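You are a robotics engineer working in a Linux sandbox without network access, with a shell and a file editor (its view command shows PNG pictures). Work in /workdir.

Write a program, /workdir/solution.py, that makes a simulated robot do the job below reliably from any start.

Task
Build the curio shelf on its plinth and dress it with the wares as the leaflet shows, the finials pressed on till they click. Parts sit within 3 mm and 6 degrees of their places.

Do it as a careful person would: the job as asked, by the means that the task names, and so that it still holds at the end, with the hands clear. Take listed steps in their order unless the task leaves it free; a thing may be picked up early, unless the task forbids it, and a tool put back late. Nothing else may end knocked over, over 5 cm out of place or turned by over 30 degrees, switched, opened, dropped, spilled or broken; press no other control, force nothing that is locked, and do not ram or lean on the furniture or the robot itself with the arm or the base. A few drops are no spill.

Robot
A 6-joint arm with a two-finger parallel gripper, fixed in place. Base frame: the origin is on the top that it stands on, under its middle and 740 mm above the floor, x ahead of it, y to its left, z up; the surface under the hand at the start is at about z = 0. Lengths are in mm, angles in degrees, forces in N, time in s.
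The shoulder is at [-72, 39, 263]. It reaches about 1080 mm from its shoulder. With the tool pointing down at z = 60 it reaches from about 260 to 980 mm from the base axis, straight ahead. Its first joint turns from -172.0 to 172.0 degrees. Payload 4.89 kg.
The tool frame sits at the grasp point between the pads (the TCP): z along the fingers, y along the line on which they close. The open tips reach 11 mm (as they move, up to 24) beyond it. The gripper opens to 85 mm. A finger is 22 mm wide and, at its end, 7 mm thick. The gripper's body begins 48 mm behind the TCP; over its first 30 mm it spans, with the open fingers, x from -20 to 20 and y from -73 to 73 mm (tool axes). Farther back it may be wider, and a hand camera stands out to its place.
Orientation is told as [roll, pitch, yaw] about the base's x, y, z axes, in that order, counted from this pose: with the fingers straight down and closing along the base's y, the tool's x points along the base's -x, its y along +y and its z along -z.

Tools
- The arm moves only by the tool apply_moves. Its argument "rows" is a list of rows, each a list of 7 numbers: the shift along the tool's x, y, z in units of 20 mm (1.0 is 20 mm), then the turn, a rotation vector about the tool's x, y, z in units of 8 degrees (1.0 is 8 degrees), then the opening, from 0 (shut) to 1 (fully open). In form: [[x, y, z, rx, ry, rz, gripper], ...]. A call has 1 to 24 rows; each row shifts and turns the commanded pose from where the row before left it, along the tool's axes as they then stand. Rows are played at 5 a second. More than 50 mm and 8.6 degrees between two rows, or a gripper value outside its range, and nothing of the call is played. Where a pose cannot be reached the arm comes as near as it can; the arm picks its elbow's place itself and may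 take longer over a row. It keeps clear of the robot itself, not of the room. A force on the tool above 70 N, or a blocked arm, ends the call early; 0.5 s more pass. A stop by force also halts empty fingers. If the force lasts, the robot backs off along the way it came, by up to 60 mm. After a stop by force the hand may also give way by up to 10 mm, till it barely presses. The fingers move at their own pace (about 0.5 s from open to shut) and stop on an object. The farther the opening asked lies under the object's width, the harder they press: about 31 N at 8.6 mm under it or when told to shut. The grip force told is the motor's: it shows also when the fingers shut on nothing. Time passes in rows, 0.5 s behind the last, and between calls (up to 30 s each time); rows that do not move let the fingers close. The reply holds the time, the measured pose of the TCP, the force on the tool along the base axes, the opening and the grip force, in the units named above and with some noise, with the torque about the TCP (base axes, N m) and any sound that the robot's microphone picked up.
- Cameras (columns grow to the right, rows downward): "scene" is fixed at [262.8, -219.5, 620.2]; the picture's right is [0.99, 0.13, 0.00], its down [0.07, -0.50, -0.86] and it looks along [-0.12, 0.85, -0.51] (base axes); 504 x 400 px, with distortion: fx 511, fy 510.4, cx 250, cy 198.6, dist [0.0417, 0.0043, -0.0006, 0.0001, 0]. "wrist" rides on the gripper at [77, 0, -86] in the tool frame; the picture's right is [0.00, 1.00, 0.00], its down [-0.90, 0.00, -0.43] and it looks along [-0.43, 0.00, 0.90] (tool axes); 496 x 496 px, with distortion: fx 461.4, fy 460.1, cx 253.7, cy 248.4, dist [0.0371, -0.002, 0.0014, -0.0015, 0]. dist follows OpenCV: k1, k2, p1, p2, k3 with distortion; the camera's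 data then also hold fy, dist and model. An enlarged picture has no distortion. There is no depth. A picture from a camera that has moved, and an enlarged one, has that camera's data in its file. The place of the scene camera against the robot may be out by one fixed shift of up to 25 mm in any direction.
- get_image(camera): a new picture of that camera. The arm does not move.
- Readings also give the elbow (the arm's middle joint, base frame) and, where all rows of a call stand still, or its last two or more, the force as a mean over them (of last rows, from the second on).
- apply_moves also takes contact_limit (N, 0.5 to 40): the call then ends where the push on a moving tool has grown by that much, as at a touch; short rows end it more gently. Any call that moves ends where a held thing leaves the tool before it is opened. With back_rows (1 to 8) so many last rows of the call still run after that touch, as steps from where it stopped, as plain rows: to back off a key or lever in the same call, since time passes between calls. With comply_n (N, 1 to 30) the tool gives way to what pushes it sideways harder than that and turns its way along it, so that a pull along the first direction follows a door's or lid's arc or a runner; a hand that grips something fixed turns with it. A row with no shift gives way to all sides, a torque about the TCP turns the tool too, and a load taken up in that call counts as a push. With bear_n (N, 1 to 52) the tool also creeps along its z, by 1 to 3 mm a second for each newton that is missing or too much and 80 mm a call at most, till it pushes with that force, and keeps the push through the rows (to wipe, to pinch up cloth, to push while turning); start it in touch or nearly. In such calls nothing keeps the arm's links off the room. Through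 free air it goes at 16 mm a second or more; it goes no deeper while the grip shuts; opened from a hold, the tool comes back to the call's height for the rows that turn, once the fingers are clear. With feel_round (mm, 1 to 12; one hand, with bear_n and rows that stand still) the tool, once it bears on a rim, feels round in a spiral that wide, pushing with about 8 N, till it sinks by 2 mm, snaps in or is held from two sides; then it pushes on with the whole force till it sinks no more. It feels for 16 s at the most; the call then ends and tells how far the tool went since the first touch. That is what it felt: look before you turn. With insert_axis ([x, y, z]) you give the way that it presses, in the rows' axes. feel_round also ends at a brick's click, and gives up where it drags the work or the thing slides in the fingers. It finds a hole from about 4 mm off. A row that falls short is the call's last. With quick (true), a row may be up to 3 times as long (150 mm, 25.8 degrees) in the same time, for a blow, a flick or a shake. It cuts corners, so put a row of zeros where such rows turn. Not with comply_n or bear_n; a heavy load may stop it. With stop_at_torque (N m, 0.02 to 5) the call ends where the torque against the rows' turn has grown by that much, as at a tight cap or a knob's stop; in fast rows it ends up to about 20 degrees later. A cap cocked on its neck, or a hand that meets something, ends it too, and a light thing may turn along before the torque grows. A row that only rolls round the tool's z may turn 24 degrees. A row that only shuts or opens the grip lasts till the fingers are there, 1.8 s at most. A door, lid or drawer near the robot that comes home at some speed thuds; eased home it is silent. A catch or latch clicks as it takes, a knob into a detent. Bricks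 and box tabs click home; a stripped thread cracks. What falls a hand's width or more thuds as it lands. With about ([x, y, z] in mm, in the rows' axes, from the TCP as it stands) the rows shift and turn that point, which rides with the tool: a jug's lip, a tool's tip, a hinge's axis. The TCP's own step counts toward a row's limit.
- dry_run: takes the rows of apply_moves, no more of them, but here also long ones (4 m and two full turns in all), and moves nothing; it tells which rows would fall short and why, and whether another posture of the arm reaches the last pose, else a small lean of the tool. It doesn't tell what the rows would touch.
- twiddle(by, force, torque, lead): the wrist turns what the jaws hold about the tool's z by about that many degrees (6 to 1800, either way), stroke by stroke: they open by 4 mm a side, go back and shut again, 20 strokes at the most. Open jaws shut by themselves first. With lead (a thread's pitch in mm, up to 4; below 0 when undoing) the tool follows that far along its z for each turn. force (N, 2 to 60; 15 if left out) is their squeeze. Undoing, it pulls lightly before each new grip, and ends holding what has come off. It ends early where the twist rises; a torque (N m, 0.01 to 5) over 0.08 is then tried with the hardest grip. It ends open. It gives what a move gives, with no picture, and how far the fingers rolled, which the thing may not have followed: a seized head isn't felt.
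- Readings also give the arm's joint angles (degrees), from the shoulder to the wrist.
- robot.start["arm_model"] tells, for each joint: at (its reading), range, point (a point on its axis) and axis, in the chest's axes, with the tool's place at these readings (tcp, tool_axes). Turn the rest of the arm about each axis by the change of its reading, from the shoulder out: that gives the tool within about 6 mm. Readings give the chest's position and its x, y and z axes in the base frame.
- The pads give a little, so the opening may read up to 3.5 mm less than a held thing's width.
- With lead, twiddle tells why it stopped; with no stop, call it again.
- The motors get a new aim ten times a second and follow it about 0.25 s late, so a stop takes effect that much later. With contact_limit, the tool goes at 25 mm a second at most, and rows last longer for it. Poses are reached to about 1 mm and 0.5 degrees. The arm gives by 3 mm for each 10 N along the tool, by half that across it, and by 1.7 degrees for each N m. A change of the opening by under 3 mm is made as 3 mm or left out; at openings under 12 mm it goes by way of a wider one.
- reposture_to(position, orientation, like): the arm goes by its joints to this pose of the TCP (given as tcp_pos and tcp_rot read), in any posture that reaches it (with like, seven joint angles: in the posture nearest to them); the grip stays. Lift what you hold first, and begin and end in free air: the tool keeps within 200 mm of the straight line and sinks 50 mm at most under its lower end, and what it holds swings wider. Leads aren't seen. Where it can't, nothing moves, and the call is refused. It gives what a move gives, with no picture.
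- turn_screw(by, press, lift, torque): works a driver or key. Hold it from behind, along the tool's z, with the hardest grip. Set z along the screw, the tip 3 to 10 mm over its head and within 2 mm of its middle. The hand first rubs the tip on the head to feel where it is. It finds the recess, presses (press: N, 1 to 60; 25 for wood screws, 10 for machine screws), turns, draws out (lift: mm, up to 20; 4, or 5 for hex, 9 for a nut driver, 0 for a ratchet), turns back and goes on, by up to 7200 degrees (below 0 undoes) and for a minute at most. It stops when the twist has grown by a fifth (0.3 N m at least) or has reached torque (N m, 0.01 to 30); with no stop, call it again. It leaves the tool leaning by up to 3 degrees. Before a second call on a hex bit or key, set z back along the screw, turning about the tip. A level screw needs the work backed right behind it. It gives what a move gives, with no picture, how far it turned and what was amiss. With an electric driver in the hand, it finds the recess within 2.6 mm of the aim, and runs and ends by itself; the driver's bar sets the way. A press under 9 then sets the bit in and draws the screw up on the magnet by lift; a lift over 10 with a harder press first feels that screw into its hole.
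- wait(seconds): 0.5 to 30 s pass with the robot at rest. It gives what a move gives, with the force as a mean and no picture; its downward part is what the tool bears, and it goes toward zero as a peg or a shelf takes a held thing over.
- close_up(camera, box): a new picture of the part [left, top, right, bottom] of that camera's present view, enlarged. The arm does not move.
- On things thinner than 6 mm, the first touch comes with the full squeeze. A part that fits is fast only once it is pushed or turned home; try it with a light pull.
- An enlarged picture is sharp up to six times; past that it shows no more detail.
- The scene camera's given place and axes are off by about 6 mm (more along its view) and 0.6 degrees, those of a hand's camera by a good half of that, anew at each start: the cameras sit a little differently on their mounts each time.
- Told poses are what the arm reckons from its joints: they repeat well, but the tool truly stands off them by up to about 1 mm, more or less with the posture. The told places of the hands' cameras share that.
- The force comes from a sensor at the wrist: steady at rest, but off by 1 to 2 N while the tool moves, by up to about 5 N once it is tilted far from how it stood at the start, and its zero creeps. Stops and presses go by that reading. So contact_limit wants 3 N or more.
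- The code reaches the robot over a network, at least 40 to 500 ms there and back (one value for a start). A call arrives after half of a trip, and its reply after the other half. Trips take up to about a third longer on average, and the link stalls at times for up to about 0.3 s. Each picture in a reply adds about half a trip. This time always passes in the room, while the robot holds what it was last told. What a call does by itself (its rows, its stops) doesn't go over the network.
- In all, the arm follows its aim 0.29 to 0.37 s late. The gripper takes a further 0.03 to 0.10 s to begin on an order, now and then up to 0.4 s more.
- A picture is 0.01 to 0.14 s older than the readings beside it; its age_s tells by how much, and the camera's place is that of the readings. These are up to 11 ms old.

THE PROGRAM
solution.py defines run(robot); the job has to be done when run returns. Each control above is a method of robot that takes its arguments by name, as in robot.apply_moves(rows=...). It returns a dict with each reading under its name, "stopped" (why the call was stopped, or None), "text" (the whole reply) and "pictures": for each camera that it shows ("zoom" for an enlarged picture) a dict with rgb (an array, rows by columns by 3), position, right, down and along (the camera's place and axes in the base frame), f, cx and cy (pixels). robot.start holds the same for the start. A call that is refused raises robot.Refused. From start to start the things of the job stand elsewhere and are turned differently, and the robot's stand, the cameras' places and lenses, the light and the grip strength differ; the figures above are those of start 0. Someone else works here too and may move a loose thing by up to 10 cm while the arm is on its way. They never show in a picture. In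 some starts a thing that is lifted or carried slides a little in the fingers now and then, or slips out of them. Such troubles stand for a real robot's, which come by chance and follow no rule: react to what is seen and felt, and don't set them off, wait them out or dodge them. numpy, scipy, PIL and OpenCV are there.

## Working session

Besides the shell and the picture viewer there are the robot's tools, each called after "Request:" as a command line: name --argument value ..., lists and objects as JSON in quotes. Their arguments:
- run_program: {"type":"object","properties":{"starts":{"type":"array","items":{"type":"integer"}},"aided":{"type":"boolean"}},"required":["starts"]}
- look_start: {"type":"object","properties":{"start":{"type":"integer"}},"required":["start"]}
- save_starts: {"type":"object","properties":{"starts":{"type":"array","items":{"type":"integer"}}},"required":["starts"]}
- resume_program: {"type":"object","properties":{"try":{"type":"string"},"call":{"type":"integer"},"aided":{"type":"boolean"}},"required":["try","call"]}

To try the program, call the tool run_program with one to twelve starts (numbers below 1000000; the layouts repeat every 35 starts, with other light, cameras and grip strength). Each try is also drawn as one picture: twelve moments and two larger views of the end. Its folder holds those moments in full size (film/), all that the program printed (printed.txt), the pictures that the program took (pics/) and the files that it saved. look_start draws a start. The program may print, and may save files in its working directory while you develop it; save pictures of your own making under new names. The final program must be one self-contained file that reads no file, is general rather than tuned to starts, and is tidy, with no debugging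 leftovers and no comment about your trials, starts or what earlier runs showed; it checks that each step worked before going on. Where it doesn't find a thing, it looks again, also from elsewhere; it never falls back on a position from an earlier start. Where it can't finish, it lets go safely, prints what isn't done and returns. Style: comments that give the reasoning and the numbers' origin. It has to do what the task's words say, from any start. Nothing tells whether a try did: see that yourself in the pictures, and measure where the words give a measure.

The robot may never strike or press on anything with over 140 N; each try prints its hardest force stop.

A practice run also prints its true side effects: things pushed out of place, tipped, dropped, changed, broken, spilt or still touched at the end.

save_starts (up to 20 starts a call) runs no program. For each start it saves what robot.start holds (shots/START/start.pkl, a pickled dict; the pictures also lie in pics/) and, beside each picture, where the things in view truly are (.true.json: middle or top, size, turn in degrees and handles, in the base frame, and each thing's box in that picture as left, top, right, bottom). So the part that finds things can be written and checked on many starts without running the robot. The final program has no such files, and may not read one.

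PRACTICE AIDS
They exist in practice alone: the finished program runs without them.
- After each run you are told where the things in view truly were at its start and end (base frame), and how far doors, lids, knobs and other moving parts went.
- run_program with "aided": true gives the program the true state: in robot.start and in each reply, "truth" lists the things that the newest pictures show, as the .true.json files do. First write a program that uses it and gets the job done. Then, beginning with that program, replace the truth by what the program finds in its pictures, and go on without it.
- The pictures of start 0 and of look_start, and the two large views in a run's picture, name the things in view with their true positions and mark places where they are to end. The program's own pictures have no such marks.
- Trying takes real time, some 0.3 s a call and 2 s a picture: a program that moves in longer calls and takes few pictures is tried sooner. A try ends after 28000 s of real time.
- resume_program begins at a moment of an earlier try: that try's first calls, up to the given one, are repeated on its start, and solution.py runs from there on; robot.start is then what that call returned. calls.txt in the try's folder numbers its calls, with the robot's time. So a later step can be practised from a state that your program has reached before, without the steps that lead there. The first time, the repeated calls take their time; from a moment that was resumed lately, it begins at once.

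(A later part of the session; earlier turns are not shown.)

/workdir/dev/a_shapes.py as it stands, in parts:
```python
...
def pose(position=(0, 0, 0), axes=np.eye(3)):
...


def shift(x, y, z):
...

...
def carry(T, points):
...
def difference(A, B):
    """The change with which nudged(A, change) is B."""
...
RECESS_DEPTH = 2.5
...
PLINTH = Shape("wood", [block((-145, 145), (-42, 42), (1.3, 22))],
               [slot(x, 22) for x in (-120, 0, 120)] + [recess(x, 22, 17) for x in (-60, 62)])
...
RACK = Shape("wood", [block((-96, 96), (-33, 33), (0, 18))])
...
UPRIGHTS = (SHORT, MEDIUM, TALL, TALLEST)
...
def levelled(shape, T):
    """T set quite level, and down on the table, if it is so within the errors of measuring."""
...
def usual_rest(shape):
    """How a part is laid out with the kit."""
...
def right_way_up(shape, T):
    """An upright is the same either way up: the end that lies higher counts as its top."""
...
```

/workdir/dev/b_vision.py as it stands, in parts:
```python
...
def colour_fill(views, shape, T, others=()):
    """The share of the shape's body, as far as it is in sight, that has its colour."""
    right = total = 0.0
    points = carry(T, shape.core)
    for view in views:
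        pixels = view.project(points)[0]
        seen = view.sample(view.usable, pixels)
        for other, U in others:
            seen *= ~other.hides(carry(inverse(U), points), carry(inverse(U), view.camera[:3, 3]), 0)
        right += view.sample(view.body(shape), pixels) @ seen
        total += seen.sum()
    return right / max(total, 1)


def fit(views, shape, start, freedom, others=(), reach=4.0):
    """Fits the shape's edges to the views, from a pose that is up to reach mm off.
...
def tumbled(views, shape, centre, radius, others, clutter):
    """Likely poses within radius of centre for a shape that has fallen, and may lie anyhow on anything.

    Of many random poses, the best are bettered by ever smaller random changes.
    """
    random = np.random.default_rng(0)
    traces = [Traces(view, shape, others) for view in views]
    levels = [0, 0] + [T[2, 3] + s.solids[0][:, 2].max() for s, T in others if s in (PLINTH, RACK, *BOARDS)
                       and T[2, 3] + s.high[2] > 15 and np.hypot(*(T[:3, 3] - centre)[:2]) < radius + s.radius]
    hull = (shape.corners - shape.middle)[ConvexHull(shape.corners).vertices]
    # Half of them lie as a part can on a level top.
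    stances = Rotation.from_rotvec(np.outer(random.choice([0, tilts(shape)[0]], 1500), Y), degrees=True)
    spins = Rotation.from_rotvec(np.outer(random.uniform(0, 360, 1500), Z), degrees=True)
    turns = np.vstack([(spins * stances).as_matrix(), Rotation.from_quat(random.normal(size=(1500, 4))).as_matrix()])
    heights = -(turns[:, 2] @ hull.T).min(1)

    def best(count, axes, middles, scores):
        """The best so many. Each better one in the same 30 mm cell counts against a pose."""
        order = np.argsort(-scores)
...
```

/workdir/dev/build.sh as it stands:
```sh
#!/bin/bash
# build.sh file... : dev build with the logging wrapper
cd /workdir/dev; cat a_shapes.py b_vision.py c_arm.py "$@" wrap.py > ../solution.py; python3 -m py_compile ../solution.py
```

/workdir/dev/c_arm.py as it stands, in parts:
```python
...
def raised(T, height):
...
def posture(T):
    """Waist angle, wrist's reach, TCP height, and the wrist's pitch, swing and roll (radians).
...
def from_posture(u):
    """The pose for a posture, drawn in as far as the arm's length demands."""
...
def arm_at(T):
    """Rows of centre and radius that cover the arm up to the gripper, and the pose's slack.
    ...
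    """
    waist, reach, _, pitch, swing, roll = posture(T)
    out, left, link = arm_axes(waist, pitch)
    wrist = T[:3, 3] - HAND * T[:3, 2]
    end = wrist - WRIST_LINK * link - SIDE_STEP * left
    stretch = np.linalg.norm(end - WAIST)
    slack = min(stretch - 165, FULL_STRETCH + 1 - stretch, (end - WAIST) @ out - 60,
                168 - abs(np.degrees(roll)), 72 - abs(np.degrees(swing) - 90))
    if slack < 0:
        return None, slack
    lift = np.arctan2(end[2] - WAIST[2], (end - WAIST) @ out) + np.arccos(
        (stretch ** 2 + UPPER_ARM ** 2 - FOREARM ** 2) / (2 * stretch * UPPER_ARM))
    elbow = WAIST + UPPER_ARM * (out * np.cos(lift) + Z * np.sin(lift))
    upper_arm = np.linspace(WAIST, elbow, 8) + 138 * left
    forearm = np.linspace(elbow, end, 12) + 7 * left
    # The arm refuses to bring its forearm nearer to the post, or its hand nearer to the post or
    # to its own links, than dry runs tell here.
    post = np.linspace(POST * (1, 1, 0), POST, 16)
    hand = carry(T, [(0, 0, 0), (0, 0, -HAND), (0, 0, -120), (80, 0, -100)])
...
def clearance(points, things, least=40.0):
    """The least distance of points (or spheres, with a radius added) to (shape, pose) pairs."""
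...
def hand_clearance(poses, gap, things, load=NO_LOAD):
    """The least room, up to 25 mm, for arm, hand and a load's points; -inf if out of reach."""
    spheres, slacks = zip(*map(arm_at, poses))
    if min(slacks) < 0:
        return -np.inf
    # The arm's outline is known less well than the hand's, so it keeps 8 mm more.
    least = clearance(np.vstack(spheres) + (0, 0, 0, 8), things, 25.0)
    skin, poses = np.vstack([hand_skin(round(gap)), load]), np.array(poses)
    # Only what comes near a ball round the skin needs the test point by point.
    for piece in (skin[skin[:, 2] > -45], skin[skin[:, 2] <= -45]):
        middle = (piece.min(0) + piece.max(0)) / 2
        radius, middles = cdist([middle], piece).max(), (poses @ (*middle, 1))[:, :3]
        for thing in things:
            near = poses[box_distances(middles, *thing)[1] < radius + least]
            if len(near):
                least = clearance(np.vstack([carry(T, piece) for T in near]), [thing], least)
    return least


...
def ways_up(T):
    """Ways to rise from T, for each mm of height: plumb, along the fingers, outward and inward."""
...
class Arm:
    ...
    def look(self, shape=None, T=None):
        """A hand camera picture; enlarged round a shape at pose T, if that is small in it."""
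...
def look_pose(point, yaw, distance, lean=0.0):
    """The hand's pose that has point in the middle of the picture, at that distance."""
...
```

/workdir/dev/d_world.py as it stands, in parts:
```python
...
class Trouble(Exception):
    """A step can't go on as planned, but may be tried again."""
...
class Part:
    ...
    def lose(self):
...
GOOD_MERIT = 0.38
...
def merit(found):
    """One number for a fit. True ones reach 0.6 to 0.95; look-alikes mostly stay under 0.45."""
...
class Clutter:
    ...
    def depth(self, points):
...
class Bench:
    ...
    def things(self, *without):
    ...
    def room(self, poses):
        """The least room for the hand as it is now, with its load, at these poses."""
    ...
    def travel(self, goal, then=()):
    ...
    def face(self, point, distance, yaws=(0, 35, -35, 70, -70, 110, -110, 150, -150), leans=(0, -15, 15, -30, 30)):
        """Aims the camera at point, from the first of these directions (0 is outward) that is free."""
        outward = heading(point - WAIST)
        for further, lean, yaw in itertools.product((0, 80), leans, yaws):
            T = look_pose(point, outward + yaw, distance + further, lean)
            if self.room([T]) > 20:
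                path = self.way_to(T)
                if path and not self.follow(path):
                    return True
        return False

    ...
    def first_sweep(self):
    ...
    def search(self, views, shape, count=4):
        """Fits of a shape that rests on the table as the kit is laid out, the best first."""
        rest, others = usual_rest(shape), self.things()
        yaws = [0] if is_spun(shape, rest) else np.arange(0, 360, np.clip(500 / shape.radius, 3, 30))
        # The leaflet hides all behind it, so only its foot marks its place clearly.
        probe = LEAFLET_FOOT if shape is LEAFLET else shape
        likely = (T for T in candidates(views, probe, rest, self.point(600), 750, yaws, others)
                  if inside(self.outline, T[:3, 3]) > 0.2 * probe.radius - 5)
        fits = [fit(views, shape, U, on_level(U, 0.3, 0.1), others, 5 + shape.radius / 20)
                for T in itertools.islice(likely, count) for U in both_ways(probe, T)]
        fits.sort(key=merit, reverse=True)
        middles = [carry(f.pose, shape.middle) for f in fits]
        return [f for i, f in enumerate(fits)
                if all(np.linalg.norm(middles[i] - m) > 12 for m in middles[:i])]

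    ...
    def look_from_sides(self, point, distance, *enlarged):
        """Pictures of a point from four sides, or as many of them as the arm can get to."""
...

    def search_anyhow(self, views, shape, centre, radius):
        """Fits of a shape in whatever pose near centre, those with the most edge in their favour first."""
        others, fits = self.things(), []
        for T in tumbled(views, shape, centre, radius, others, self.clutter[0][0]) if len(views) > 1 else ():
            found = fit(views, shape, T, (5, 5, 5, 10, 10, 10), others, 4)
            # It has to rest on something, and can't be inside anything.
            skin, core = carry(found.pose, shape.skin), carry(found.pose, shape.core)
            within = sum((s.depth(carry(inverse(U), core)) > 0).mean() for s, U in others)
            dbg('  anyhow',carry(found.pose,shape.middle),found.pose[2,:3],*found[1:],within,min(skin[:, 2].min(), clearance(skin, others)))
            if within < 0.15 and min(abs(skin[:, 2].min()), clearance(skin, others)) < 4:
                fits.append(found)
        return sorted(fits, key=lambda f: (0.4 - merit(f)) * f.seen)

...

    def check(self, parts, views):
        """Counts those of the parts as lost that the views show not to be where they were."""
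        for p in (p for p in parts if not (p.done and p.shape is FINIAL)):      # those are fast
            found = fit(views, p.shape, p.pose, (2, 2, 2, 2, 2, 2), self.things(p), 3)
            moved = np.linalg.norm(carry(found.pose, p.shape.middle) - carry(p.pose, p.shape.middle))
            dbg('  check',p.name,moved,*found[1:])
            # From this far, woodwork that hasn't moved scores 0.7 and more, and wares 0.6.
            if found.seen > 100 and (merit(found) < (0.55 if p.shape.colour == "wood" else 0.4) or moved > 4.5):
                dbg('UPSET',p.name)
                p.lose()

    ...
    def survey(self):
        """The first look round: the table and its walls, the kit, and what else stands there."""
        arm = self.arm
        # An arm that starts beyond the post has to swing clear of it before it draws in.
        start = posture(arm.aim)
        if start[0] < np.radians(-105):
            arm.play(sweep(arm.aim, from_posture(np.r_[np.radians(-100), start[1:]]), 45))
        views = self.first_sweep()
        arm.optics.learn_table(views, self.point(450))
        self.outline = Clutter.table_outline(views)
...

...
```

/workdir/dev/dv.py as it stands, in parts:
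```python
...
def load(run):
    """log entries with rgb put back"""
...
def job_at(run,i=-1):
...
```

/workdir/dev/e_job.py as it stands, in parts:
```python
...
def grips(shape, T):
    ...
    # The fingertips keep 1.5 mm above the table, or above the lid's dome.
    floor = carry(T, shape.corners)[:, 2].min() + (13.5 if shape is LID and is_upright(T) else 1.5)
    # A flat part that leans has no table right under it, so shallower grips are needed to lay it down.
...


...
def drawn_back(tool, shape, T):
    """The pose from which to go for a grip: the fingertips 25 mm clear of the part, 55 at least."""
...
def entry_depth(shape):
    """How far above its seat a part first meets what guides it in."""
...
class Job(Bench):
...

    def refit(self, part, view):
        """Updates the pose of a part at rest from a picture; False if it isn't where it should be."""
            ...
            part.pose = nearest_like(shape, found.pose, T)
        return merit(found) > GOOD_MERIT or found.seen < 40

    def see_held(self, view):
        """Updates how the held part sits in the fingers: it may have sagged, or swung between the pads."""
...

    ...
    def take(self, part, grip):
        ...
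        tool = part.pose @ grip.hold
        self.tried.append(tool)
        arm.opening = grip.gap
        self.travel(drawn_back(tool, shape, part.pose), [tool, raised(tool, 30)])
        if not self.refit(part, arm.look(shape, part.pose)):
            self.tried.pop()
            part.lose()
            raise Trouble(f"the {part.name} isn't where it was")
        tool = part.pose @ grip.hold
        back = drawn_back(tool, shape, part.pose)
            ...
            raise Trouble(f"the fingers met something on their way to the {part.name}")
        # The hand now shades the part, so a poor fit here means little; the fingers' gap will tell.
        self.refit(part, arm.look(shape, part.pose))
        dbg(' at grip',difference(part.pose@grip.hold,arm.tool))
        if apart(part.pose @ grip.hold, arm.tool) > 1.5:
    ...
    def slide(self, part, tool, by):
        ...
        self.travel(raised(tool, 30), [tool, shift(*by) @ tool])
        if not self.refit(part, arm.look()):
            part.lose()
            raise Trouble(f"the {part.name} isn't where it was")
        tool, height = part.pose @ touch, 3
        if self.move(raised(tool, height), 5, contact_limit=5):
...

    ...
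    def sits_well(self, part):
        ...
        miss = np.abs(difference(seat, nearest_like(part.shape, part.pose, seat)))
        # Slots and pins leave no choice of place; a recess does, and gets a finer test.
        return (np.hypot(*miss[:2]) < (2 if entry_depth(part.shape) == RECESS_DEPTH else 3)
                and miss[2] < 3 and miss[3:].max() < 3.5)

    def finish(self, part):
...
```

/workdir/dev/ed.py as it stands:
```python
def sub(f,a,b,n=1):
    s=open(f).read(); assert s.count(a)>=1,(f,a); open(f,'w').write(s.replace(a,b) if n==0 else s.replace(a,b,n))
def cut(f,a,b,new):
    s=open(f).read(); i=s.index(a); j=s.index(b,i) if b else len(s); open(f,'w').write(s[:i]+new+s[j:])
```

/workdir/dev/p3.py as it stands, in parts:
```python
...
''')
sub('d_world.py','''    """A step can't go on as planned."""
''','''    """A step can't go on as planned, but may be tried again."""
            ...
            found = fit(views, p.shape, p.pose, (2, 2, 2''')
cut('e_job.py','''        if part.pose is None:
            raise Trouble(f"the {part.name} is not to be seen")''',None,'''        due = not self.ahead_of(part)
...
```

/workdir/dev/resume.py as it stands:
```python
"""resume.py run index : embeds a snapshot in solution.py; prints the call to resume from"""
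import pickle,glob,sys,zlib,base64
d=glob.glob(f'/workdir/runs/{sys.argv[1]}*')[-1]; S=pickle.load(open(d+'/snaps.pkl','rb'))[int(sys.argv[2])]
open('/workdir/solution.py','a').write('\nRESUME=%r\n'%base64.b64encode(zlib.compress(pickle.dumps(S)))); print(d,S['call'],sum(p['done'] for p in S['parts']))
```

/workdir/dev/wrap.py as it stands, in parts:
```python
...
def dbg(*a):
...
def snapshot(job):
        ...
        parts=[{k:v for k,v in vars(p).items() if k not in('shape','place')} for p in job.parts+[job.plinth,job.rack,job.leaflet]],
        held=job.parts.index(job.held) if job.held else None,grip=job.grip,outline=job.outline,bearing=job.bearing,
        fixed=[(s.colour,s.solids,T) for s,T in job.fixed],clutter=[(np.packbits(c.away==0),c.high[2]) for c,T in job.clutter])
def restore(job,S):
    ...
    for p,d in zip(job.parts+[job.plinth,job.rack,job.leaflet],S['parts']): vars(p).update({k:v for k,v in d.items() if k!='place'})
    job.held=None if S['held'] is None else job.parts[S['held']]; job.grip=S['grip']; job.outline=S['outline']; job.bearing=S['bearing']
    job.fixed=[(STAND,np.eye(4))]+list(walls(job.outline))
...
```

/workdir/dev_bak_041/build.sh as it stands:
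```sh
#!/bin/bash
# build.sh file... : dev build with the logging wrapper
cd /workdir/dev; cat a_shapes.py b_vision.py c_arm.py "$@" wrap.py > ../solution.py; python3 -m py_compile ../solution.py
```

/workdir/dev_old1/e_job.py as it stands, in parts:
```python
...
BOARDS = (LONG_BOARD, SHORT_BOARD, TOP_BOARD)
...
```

```bash
cd /workdir/dev; cat > ok.py <<'EOF'
"""ok.py RUNPREFIX : final errors from the truth in the log"""
import pickle,glob,sys,numpy as np
PL={'medium upright':[(-120,52),(0,52)],'tallest upright':[(120,77)],'short upright':[(24,112),(52,162)],'tall upright':[(-92,137)],'long shelf board':[(-48,87)],'short shelf board':[(73,137)],'top shelf board':[(-20,191)],'show cup':[(-60,33.5),(-44,103.5),(88,153.5)],'bud vase':[(62,59.5)],'show teapot':[(-27,214)],'show teapot lid':[(-20,243.5)],'brass finial':[(-110,203.5),(70,203.5)]}
for d in sorted(glob.glob(f'/workdir/runs/{sys.argv[1]}*')):
    L=pickle.load(open(d+'/log.pkl','rb')); T=[(i,t) for i,(n,k,r) in enumerate(L) for t in r.get('truth') or []]
    if not T: continue
    P=[t for i,t in T if t['name']=='shelf plinth'][-1]; a=np.radians(P['turn'] if 'turn' in P else P['yaw']); ex=np.array([np.cos(a),np.sin(a)]); out=[]
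    for name,pl in PL.items():
        for x,z in pl:
            c=[(i,np.array(t['centre'],float)) for i,t in T if t['name']==name]
            e=[(i,np.array([(p[:2]-P['centre'][:2])@ex-x,(p[:2]-P['centre'][:2])@(-ex[1],ex[0]),p[2]-z])) for i,p in c]
            e=[v for i,v in e if np.abs(v).max()<12]
            out.append('%s:%s'%(name.split()[-1][:3] if 'show' in name or 'b' in name[:1] else name[:5],'%.1f/%.1f'%(np.hypot(*e[-1][:2]),e[-1][2]) if e else 'NONE'))
    print(d[-11:],' '.join(out))
EOF
python3 - <<'EOF'
import pickle
L=pickle.load(open('/workdir/runs/041_start25/log.pkl','rb')); print(L[-2][2].get('truth',L[-3][2].get('truth'))[0])
EOF
python3 ok.py 041
cat > placed.py <<'EOF'
import glob,re,sys,numpy as np,collections
D=collections.defaultdict(list)
for d in [d for a in sys.argv[1:] for d in glob.glob(f'/workdir/runs/{a}*')]:
    name=None
    for l in open(d+'/trace.txt'):
        if '==' in l: name=l.split('== ')[1].split(' put')[0].split()[-1]
        if ' placed' in l: D[name].append(np.array(l[l.index('[',3)+1:l.rindex(']')].split(),float))
np.set_printoptions(precision=1,suppress=True)
for k,v in D.items():
    v=np.array(v); m=np.column_stack([np.hypot(v[:,0],v[:,1]),v[:,2],np.abs(v[:,3]),np.abs(v[:,4]),np.abs(v[:,5])])
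    print(k,len(v),'median',np.median(m,0),'p95',np.percentile(m,95,axis=0),'max',m.max(0),'minz %.1f'%m[:,1].min())
EOF
python3 placed.py 033 034 040 041
```

```text
{'name': 'shelf plinth', 'centre': [546.0, -152.0, 11.0], 'size': [290.0, 84.0, 22.0], 'yaw': -43.0, 'tilt': 0, 'foot_top_z': [0.0, 22.0]}
041_start25 mediu:1.1/0.0 mediu:1.0/0.0 talle:1.2/0.0 short:0.8/0.0 short:1.2/0.0 tall :0.8/0.0 long :0.7/0.0 short:1.3/0.0 top s:0.7/0.0 cup:0.9/-0.5 cup:2.3/-0.5 cup:1.7/-0.5 vas:1.8/-0.5 tea:1.4/0.0 lid:2.7/-0.5 fin:NONE fin:NONE
041_start26 mediu:0.7/0.0 mediu:0.0/0.0 talle:0.7/0.0 short:0.4/0.0 short:1.0/0.0 tall :1.6/0.0 long :0.6/0.0 short:0.6/0.0 top s:0.4/0.0 cup:1.8/-0.5 cup:0.7/-0.5 cup:2.3/-0.5 vas:0.4/-0.5 tea:0.5/0.0 lid:2.3/-0.5 fin:NONE fin:NONE
041_start28 mediu:1.5/0.0 mediu:1.0/0.0 talle:0.9/0.0 short:0.2/0.0 short:0.7/0.0 tall :0.8/0.0 long :1.2/0.0 short:0.9/0.0 top s:1.2/0.0 cup:1.8/-0.5 cup:0.5/-0.5 cup:0.4/-0.5 vas:1.8/-0.5 tea:0.9/0.0 lid:1.2/-0.5 fin:NONE fin:0.2/0.5
041_start29 mediu:1.0/0.0 mediu:1.0/0.0 talle:0.0/0.0 short:0.0/0.0 short:0.0/0.0 tall :1.0/0.0 long :1.0/0.0 short:0.0/0.0 top s:1.0/0.0 cup:1.0/-0.5 cup:1.0/-0.5 cup:0.0/-0.5 vas:2.2/-0.5 tea:1.0/0.0 lid:1.0/-0.5 fin:NONE fin:NONE
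041_start30 mediu:0.5/0.0 mediu:1.0/0.0 talle:0.8/0.0 short:1.0/0.0 short:1.3/0.0 tall :0.2/0.0 long :0.6/0.0 short:0.9/0.0 top s:0.4/0.0 cup:1.3/-0.5 cup:0.9/-0.5 cup:1.3/-0.5 vas:2.4/-0.5 tea:1.4/0.0 lid:1.8/-0.5 fin:0.6/0.5 fin:0.9/0.5
041_start31 mediu:0.9/0.0 mediu:1.0/0.0 talle:0.9/0.0 short:1.5/0.0 short:1.7/0.0 tall :1.9/0.0 long :1.2/0.0 short:1.3/0.0 top s:1.3/0.0 cup:1.8/-0.5 cup:0.8/-0.5 cup:2.1/-0.5 vas:0.5/-0.5 tea:0.9/0.0 lid:1.3/-0.5 fin:NONE fin:NONE
041_start32 mediu:1.2/0.0 mediu:1.0/0.0 talle:0.2/0.0 short:NONE short:NONE tall :NONE long :1.1/4.0 short:NONE top s:NONE cup:1.1/-0.5 cup:NONE cup:NONE vas:1.8/-0.5 tea:NONE lid:NONE fin:NONE fin:NONE
041_start33 mediu:0.9/0.0 mediu:1.0/0.0 talle:1.1/0.0 short:0.4/0.0 short:1.6/0.0 tall :1.8/0.0 long :0.6/0.0 short:1.5/0.0 top s:0.6/0.0 cup:1.2/-0.5 cup:2.4/-0.5 cup:2.0/-0.5 vas:2.3/-0.5 tea:2.2/0.0 lid:1.5/-0.5 fin:NONE fin:NONE
041_start34 mediu:0.9/0.0 mediu:1.0/0.0 talle:0.5/0.0 short:0.7/0.0 short:0.6/0.0 tall :0.6/0.0 long :1.1/0.0 short:1.1/0.0 top s:0.6/0.0 cup:1.2/-0.5 cup:0.9/-0.5 cup:0.3/-0.5 vas:2.2/-0.5 tea:1.1/0.0 lid:2.1/-0.5 fin:NONE fin:NONE
upright 99 median [ 0.5 -0.3  0.1  0.1  0.1] p95 [ 1.2 -0.   0.2  0.4  0.4] max [1.4 0.2 0.3 0.5 0.7] minz -0.7
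cup 42 median [0.6 0.4 0.1 0.1 0. ] p95 [1.3 0.6 0.2 0.3 0. ] max [2.  0.8 0.3 0.7 0. ] minz -0.3
vase 18 median [0.7 0.3 0.1 0.1 0. ] p95 [1.5 0.5 0.2 0.2 0. ] max [2.3 0.5 0.3 0.2 0. ] minz -0.1
board 42 median [0.4 0.1 0.1 0.1 0.1] p95 [1.  0.6 0.2 0.5 0.3] max [1.1 0.8 0.3 0.6 0.6] minz -0.5
finial 36 median [0.4 0.  0.  0.1 0. ] p95 [1.5 0.3 0.1 0.3 0. ] max [1.5 0.3 0.1 0.3 0. ] minz -0.1
teapot 13 median [0.5 0.3 0.1 0.2 0.2] p95 [0.8 0.4 0.1 0.3 0.2] max [0.9 0.4 0.2 0.4 0.2] minz 0.1
lid 13 median [0.5 0.2 0.1 0.1 0. ] p95 [1.5 0.3 0.1 0.1 0. ] max [1.7 0.4 0.2 0.1 0. ] minz -0.0
```

```bash
cd /workdir/dev; cat > bias.py <<'EOF'
import pickle,glob,sys,numpy as np,collections
exec(open('ok.py').read().split('for d in')[0])
np.set_printoptions(precision=2,suppress=True,linewidth=200)
E=collections.defaultdict(list)
for d in [d for a in sys.argv[1:] for d in sorted(glob.glob(f'/workdir/runs/{a}*'))]:
    L=pickle.load(open(d+'/log.pkl','rb')); T=[(i,t) for i,(n,k,r) in enumerate(L) for t in r.get('truth') or []]
    if not T: continue
    S=pickle.load(open(d+'/snaps.pkl','rb'))[-1]; M=S['parts'][17]['pose']
    P=[t for i,t in T if t['name']=='shelf plinth'][-1]; ex=M[:2,0]; ey=M[:2,1]
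    # the middle of the plinth from all the woodwork, to average the rounding out
    res={}
    for name,pl in PL.items():
        for x,z in pl:
            e=[np.array([(np.array(t['centre'][:2])-P['centre'][:2])@ex-x,(np.array(t['centre'][:2])-P['centre'][:2])@ey,t['centre'][2]-z]) for i,t in T if t['name']==name]
            e=[v for v in e if np.abs(v).max()<8]
            if e: res[name,x]=e[-1][:2]
    w=[v for (n,x),v in res.items() if 'upright' in n or 'board' in n]
    if len(w)<3: continue
    m=np.sum(w,0)/(len(w)+1); out=np.array(P['centre'][:2])-(60,0); out/=np.linalg.norm(out)
    for k,v in res.items():
        v=v-m; g=v[0]*ex+v[1]*ey; E[k].append([*v,g@out,g@(-out[1],out[0]),np.hypot(*v)])
for k,v in E.items():
    v=np.array(v); print(k,len(v),'mean',v.mean(0),'sd',v.std(0)[:4],'max %.1f'%v[:,4].max())
EOF
python3 bias.py 031 032 033 034 041
```

```text
('medium upright', -120) 32 mean [0.07 0.26 0.13 0.03 0.7 ] sd [0.42 0.64 0.48 0.64] max 1.9
('medium upright', 0) 32 mean [ 0.17 -0.03  0.08 -0.03  0.49] sd [0.36 0.36 0.35 0.4 ] max 0.9
('tallest upright', 120) 32 mean [-0.04 -0.25 -0.1  -0.09  0.67] sd [0.32 0.69 0.52 0.59] max 2.3
('short upright', 24) 29 mean [-0.02  0.01  0.04 -0.01  0.48] sd [0.33 0.49 0.43 0.4 ] max 1.6
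('short upright', 52) 24 mean [-0.12  0.13 -0.01  0.16  0.52] sd [0.33 0.43 0.42 0.35] max 1.0
('tall upright', -92) 30 mean [ 0.   -0.    0.02 -0.06  0.54] sd [0.4  0.45 0.39 0.46] max 1.2
('long shelf board', -48) 31 mean [ 0.14  0.02  0.14 -0.    0.4 ] sd [0.31 0.31 0.25 0.36] max 0.9
('short shelf board', 73) 24 mean [-0.12 -0.04 -0.06  0.03  0.44] sd [0.3  0.38 0.31 0.38] max 1.2
('top shelf board', -20) 24 mean [-0.12  0.03 -0.06  0.07  0.49] sd [0.28 0.48 0.32 0.46] max 1.1
('show cup', -60) 32 mean [0.12 0.38 0.36 0.06 1.02] sd [0.72 0.77 0.66 0.84] max 2.3
('show cup', -44) 29 mean [ 0.26  0.14  0.28 -0.1   0.84] sd [0.83 0.5  0.69 0.67] max 2.1
('show cup', 88) 24 mean [-0.12  0.04 -0.05 -0.01  0.88] sd [0.74 0.6  0.71 0.66] max 1.7
('bud vase', 62) 31 mean [ 0.67 -0.03  0.68 -0.22  1.26] sd [0.8  0.87 0.85 0.79] max 2.4
('show teapot', -27) 21 mean [0.31 0.26 0.28 0.23 0.87] sd [0.58 0.65 0.71 0.54] max 1.8
('show teapot lid', -20) 21 mean [0.15 0.11 0.27 0.05 1.21] sd [1.01 0.9  0.97 0.91] max 2.3
('brass finial', -110) 3 mean [-0.2   0.25 -0.17  0.4   0.47] sd [0.3  0.25 0.17 0.19] max 0.7
('brass finial', 70) 3 mean [-0.35  0.04 -0.3   0.2   0.46] sd [0.45 0.19 0.44 0.18] max 1.0
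```

```bash
cd /workdir/dev; grep -v anyhow ../runs/041_start32/trace.txt | tail -12 | cut -c1-200; tail -5 ../runs/041_start32/calls.txt | cut -c1-200; cat > t50.py <<'EOF'
from dv import *
j=job_at('041_start32'); T=j.arm.aim; print(T[:3,3],np.degrees(posture(T)[[0,3,4,5]]),posture(T)[1:3],arm_at(T)[1],j.room([T]),j.arm.opening)
print((j.arm.tool-T)[:3,3], np.linalg.norm(difference(T,from_posture(posture(T)))))
for k,w in enumerate(ways_up(T)): print([round(j.room([from_posture(posture(shift(*h*w)@T))])) if j.room([from_posture(posture(shift(*h*w)@T))])>-1e9 else None for h in (0,10,25,50,100)])
EOF
python3 t50.py
```

```text
[272]   check right finial 0.91 0.87 0.98951465 298.28
[332] near long board [363.77 -77.23   5.03] 4
[344] close long board [344.45 -95.67  90.19] 4
[356] close long board [347.97 -95.1   91.63] 4
[368] near long board [300.47  11.2    5.08] 4
[382] close long board [275.66 -34.08  62.59] 4
[395] close long board [279.66 -19.62  31.25] 4
[407] near long board [ 305.01 -140.25    5.07] 4
[420] close long board [287.48 -18.68  28.33] 4
[433] near left medium upright [   4.15 -540.4    52.26] 4
[439] close left medium upright [  85.71 -487.51   45.14] 2
[439] close left medium upright [  51.64 -501.48   50.98] 0
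435 655.3 s apply_moves
436 655.3 s close_up
437 655.4 s dry_run
438 659.3 s apply_moves
439 659.3 s close_up
[  55.67 -460.7   204.4 ] [-107.44    0.22   90.01  -65.45] [441.75 204.4 ] -0.057355796718994156 -inf 0.0
[-0.18 -0.05 -0.22] 1.2712409047800326e-13
[None, None, None, None, None]
[None, None, None, None, None]
[None, None, None, 25, 25]
[None, None, None, None, None]
```

```bash
cd /workdir/dev; cat > p4.py <<'EOF'
from ed import *
sub('c_arm.py','''    if slack < 0:
        return None, slack
''','''    if slack < -3:
        return None, slack
''')
sub('c_arm.py','''    if min(slacks) < 0:
        return -np.inf
    # The arm's outline is known less well than the hand's, so it keeps 8 mm more.
    least = clearance(np.vstack(spheres) + (0, 0, 0, 8), things, 25.0)
''','''    if min(slacks) < -2.5:
        return -np.inf
    # The room runs out steadily past a limit, so that an arm that has strayed there finds back.
    # The arm's outline is known less well than the hand's, so it keeps 8 mm more.
    least = clearance(np.vstack(spheres) + (0, 0, 0, 8), things, 25 + 10 * min(0, *slacks))
''')
sub('d_world.py','''            T = look_pose(point, outward + yaw, distance + further, lean)
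            if self.room([T]) > 20:
''','''            T = look_pose(point, outward + yaw, distance + further, lean)
            if arm_at(T)[1] > 6 and self.room([T]) > 20:
''')
sub('b_vision.py','    return right / max(total, 1)\n','    return (right + 1) / (total + 1)\n')
sub('e_job.py','floor = carry(T, shape.corners)[:, 2].min() + (13.5','floor = max(0, carry(T, shape.corners)[:, 2].min()) + (13.5')
sub('e_job.py','''    def refit(self, part, view):''','''    def refit(self, part, view, least=GOOD_MERIT):''')
sub('e_job.py','''        return merit(found) > GOOD_MERIT or found.seen < 40''','''        return merit(found) > least or found.seen < 40''')
sub('e_job.py','''        if not self.refit(part, arm.look(shape, part.pose)):
            self.tried.pop()
            part.lose()
            raise Trouble(f"the {part.name} isn't where it was")
''','''        self.confirm(part, GOOD_MERIT)
''')
sub('e_job.py','''        self.tried.append(tool)
        arm.opening = grip.gap
        self.travel(drawn_back(tool, shape, part.pose), [tool, raised(tool, 30)])
''','''        self.tried.append(tool)
        arm.opening = grip.gap
        self.travel(drawn_back(tool, shape, part.pose), [tool, raised(tool, 30)])
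''')
sub('e_job.py','''        # The hand now shades the part, so a poor fit here means little; the fingers' gap will tell.
        self.refit(part, arm.look(shape, part.pose))
''','''        self.confirm(part, 0.1)     # the hand now shades the part, so a poor fit means little
''')
sub('e_job.py','''        if not self.refit(part, arm.look()):
            part.lose()
            raise Trouble(f"the {part.name} isn't where it was")
''','''        self.confirm(part, GOOD_MERIT)
''')
sub('e_job.py','''    def see_held(self, view):''','''    def confirm(self, part, least):
        """Takes a new look at the part that the hand is going for: someone may have moved it."""
        if not self.refit(part, self.arm.look(part.shape, part.pose), least):
            part.lose()
            raise Trouble(f"the {part.name} isn't where it was")

    def see_held(self, view):''')
sub('e_job.py','''        # Slots and pins leave no choice of place; a recess does, and gets a finer test.
        return (np.hypot(*miss[:2]) < (2 if entry_depth(part.shape) == RECESS_DEPTH else 3)
                and miss[2] < 3 and miss[3:].max() < 3.5)
''','''        if part.shape in BOARDS + UPRIGHTS:     # slots leave no choice of place, but a tenon may catch
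            return np.hypot(*miss[:2]) < 3 and miss[2] < 2 and miss[3:].max() < 1.5
        return np.hypot(*miss[:2]) < 2 and miss[2] < 3 and miss[3:].max() < 3.5
''')
cut('d_world.py','    def search_anyhow(','    def check(','''    def search_anyhow(self, views, shape, centre, radius, hints):
        """Fits of a shape in whatever pose near centre, those with the most edge in their favour first."""
        if len(views) < 2:
            return []
        others, fits = self.things(), []
        for T in hints + tumbled(views, shape, centre, radius, others, self.clutter[0][0]):
            found = fit(views, shape, T, (5, 5, 5, 10, 10, 10), others, 4)
            if 0.4 < merit(found) < 0.85:       # it may have settled on some of the edges only
                found = max(found, fit(views, shape, found.pose, (5, 5, 5, 10, 10, 10), others, 8), key=merit)
            # It has to rest on something, and can't be inside anything.
            skin, core = carry(found.pose, shape.skin), carry(found.pose, shape.core)
            within = sum((s.depth(carry(inverse(U), core)) > 0).mean() for s, U in others)
            dbg('  anyhow',carry(found.pose,shape.middle),found.pose[2,:3],*found[1:],within,min(skin[:, 2].min(), clearance(skin, others)))
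            if within < 0.15 and min(abs(skin[:, 2].min()), clearance(skin, others)) < 4:
                fits.append(found)
        return sorted(fits, key=lambda f: (0.4 - merit(f)) * f.seen)

    def find_near(self, part, spot):
        """Looks for a part that may lie anyhow round a spot: from all sides, from afar and then close up."""
        shape = part.shape
        # What falls near its place, or near the rack, may well have dropped in.
        hints = [raised(T, height) for T in (self.plinth.pose @ part.place, part.stand) for height in (0, 8)
                 if T is not None and np.hypot(*(T[:3, 3] - spot)[:2]) < 60]
        views = self.look_from_sides(spot * (1, 1, 0.4), 420)
        dbg('near',part.name,spot,len(views))
        for guess in self.search_anyhow(views, shape, spot, 170, hints)[:2]:
            middle = carry(guess.pose, shape.middle)
            if merit(guess) > 0.3:
                close = self.look_from_sides(middle, 230 + shape.radius, shape, guess.pose)
                dbg('close',part.name,middle,len(close))
                for found in self.search_anyhow(close, shape, middle, 20, [guess.pose] + hints)[:1]:
                    if merit(found) > 0.5:
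                        part.pose = right_way_up(shape, levelled(shape, found.pose))
                        dbg('FOUND',part.name,carry(part.pose,shape.middle),part.pose[2,:3],merit(found))
                        if self.shaken:
                            self.shaken = False
                            self.check([p for p in self.parts if p.pose is not None and p is not part
                                        and np.hypot(*(p.pose[:3, 3] - spot)[:2]) < 250], views)
                        return True
        return False

''')
sub('d_world.py','or moved > 4.5)','or moved > 5.5)')
sub('d_world.py','''        rest, others = usual_rest(shape), self.things()
        yaws''','''        if not views:
            return []
        rest, others = usual_rest(shape), self.things()
        yaws''')
sub('d_world.py','''        views = self.first_sweep()
        arm.optics.learn_table''','''        views = self.first_sweep() or [arm.look()]
        arm.optics.learn_table''')
sub('b_vision.py','''    levels = [0, 0] + [T[2, 3] + s.solids[0][:, 2].max() for s, T in others if s in (PLINTH, RACK, *BOARDS)
                       and T[2, 3] + s.high[2] > 15 and np.hypot(*(T[:3, 3] - centre)[:2]) < radius + s.radius]
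''','''    levels = [0, 0] + [T[2, 3] + s.solids[0][:, 2].max() for s, T in others
                       if (s in (PLINTH, RACK, *BOARDS) or s in UPRIGHTS and shape in BOARDS)
                       and T[2, 3] + s.high[2] > 15 and np.hypot(*(T[:3, 3] - centre)[:2]) < radius + s.radius]
''')
EOF
python3 p4.py; ./build.sh d_world.py e_job.py; python3 - <<'EOF'
import pickle
for i,S in enumerate(pickle.load(open('/workdir/runs/041_start32/snaps.pkl','rb'))): print(i,S['call'],end='; ')
EOF
python3 multi.py DROP TROUBLE 041_start32
```

```text
0 71; 1 103; 2 133; 3 163; 4 191; 5 218; 6 236; 7 439; 041_start32 235
```

```bash
cd /workdir/dev; sed -i "s/outline=job.outline,bearing=job.bearing,/outline=job.outline,bearing=job.bearing,shaken=job.shaken,/; s/job.bearing=S\['bearing'\]/job.bearing=S['bearing']; job.shaken=S.get('shaken',True)/" wrap.py; ./build.sh d_world.py e_job.py; python3 resume.py 041_start32 6
```

```text
/workdir/runs/041_start32 236 5
```

Request:
resume_program --try "041_start32" --call 236 --aided true

```text
start 32: the program ran to its end; ended at 1114 s after 501 calls; force stops 0; side effects: none; picture: runs/042_start32/film.png
truly, at the start (base frame, mm): shelf plinth middle [122.0, -517.0, 11.0], turned 11.0 degrees; medium upright middle [362.0, -314.0, 48.0], turned -85.0 degrees; medium upright middle [368.0, -378.0, 48.0], turned -85.0 degrees; tallest upright middle [357.0, -251.0, 73.0], turned -85.0 degrees; short upright middle [371.0, -410.0, 38.0], turned -85.0 degrees; tall upright middle [360.0, -282.0, 63.0], turned -85.0 degrees; short upright middle [365.0, -346.0, 38.0], turned -85.0 degrees; long shelf board middle [130.0, -777.0, 5.0], turned 4.0 degrees; short shelf board middle [371.0, -803.0, 5.0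], turned -92.0 degrees; top shelf board middle [420.0, -598.0, 9.0], turned -95.0 degrees; show cup middle [44.0, -374.0, 14.0], turned -165.0 degrees; show cup middle [231.0, -328.0, 14.0], turned 93.0 degrees; show cup middle [322.0, -498.0, 14.0], turned 97.0 degrees; bud vase middle [172.0, -249.0, 40.0], turned 20.0 degrees; show teapot middle [270.0, -913.0, 25.0], turned -130.0 degrees; show teapot lid middle [304.0, -691.0, 14.0], turned -25.0 degrees
truly, at the end (base frame, mm): shelf plinth middle [122.0, -517.0, 11.0], turned 11.0 degrees; medium upright middle [4.0, -540.0, 52.0], turned 11.0 degrees; medium upright middle [122.0, -517.0, 52.0], turned -169.0 degrees; tallest upright middle [240.0, -494.0, 77.0], turned -169.0 degrees; short upright middle [172.0, -508.0, 162.0], turned -169.0 degrees; tall upright middle [32.0, -535.0, 137.0], turned -169.0 degrees; short upright middle [145.0, -513.0, 112.0], turned -169.0 degrees; long shelf board middle [75.0, -527.0, 87.0], turned 11.0 degrees; short shelf board middle [193.0, -504.0, 137.0], turned 11.0 degrees; top shelf board middle [102.0, -521.0, 191.0], turned -169.0 degrees; show cup middle [64.0, -529.0, 33.0], turned -114.0 degrees; show cup middle [79.0, -527.0, 103.0], turned 25.0 degrees; show cup middle [207.0, -501.0, 153.0], turned 149.0 degrees; bud vase middle [183.0, -507.0, 59.0], turned -29.0 degrees; show teapot middle [96.0, -523.0, 214.0], turned 11.0 degrees; show teapot lid middle [103.0, -522.0, 243.0], turned -52.0 degrees
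The shelf is built and dressed.
calls 502 real 450 cpu 111
```

```bash
cd /workdir/dev; ./build.sh d_world.py e_job.py; sed -i 's/^SEED=.*/SEED=1; ONLY=""/' xdrop.py; cat xdrop.py >> ../solution.py; cat drops.py
```

```text
from dv import *
import glob,re
for d in sorted(sum([glob.glob('/workdir/runs/%s*'%a) for a in sys.argv[1:]],[])):
    try: L=pickle.load(open(d+'/log.pkl','rb')); T=open(d+'/trace.txt').read().split('\n')
    except Exception: continue
    call=lambda l:int(l[1:l.index(']')])
    ng=sum(' gap ' in l for l in T); n=0
    for i,l in enumerate(T):
        if ' gap ' in l: g=call(l)
        if 'DROP' in l:
            n+=1
            c=call(l); print(os.path.basename(d),l[l.index('DROP')+5:][:22],'dt %.1f'%(L[c][2]['t']-L[g][2]['t']),'from',np.round(L[g][2]['tcp_pos']),'at',l[l.rindex('['):],L[c][2].get('heard'), '| next',[x[x.index(']')+1:][:60] for x in T[i+2:] if '==' in x or 'TROUBLE' in x][:1])
    print('   ',os.path.basename(d),'grips',ng,'drops',n)
```

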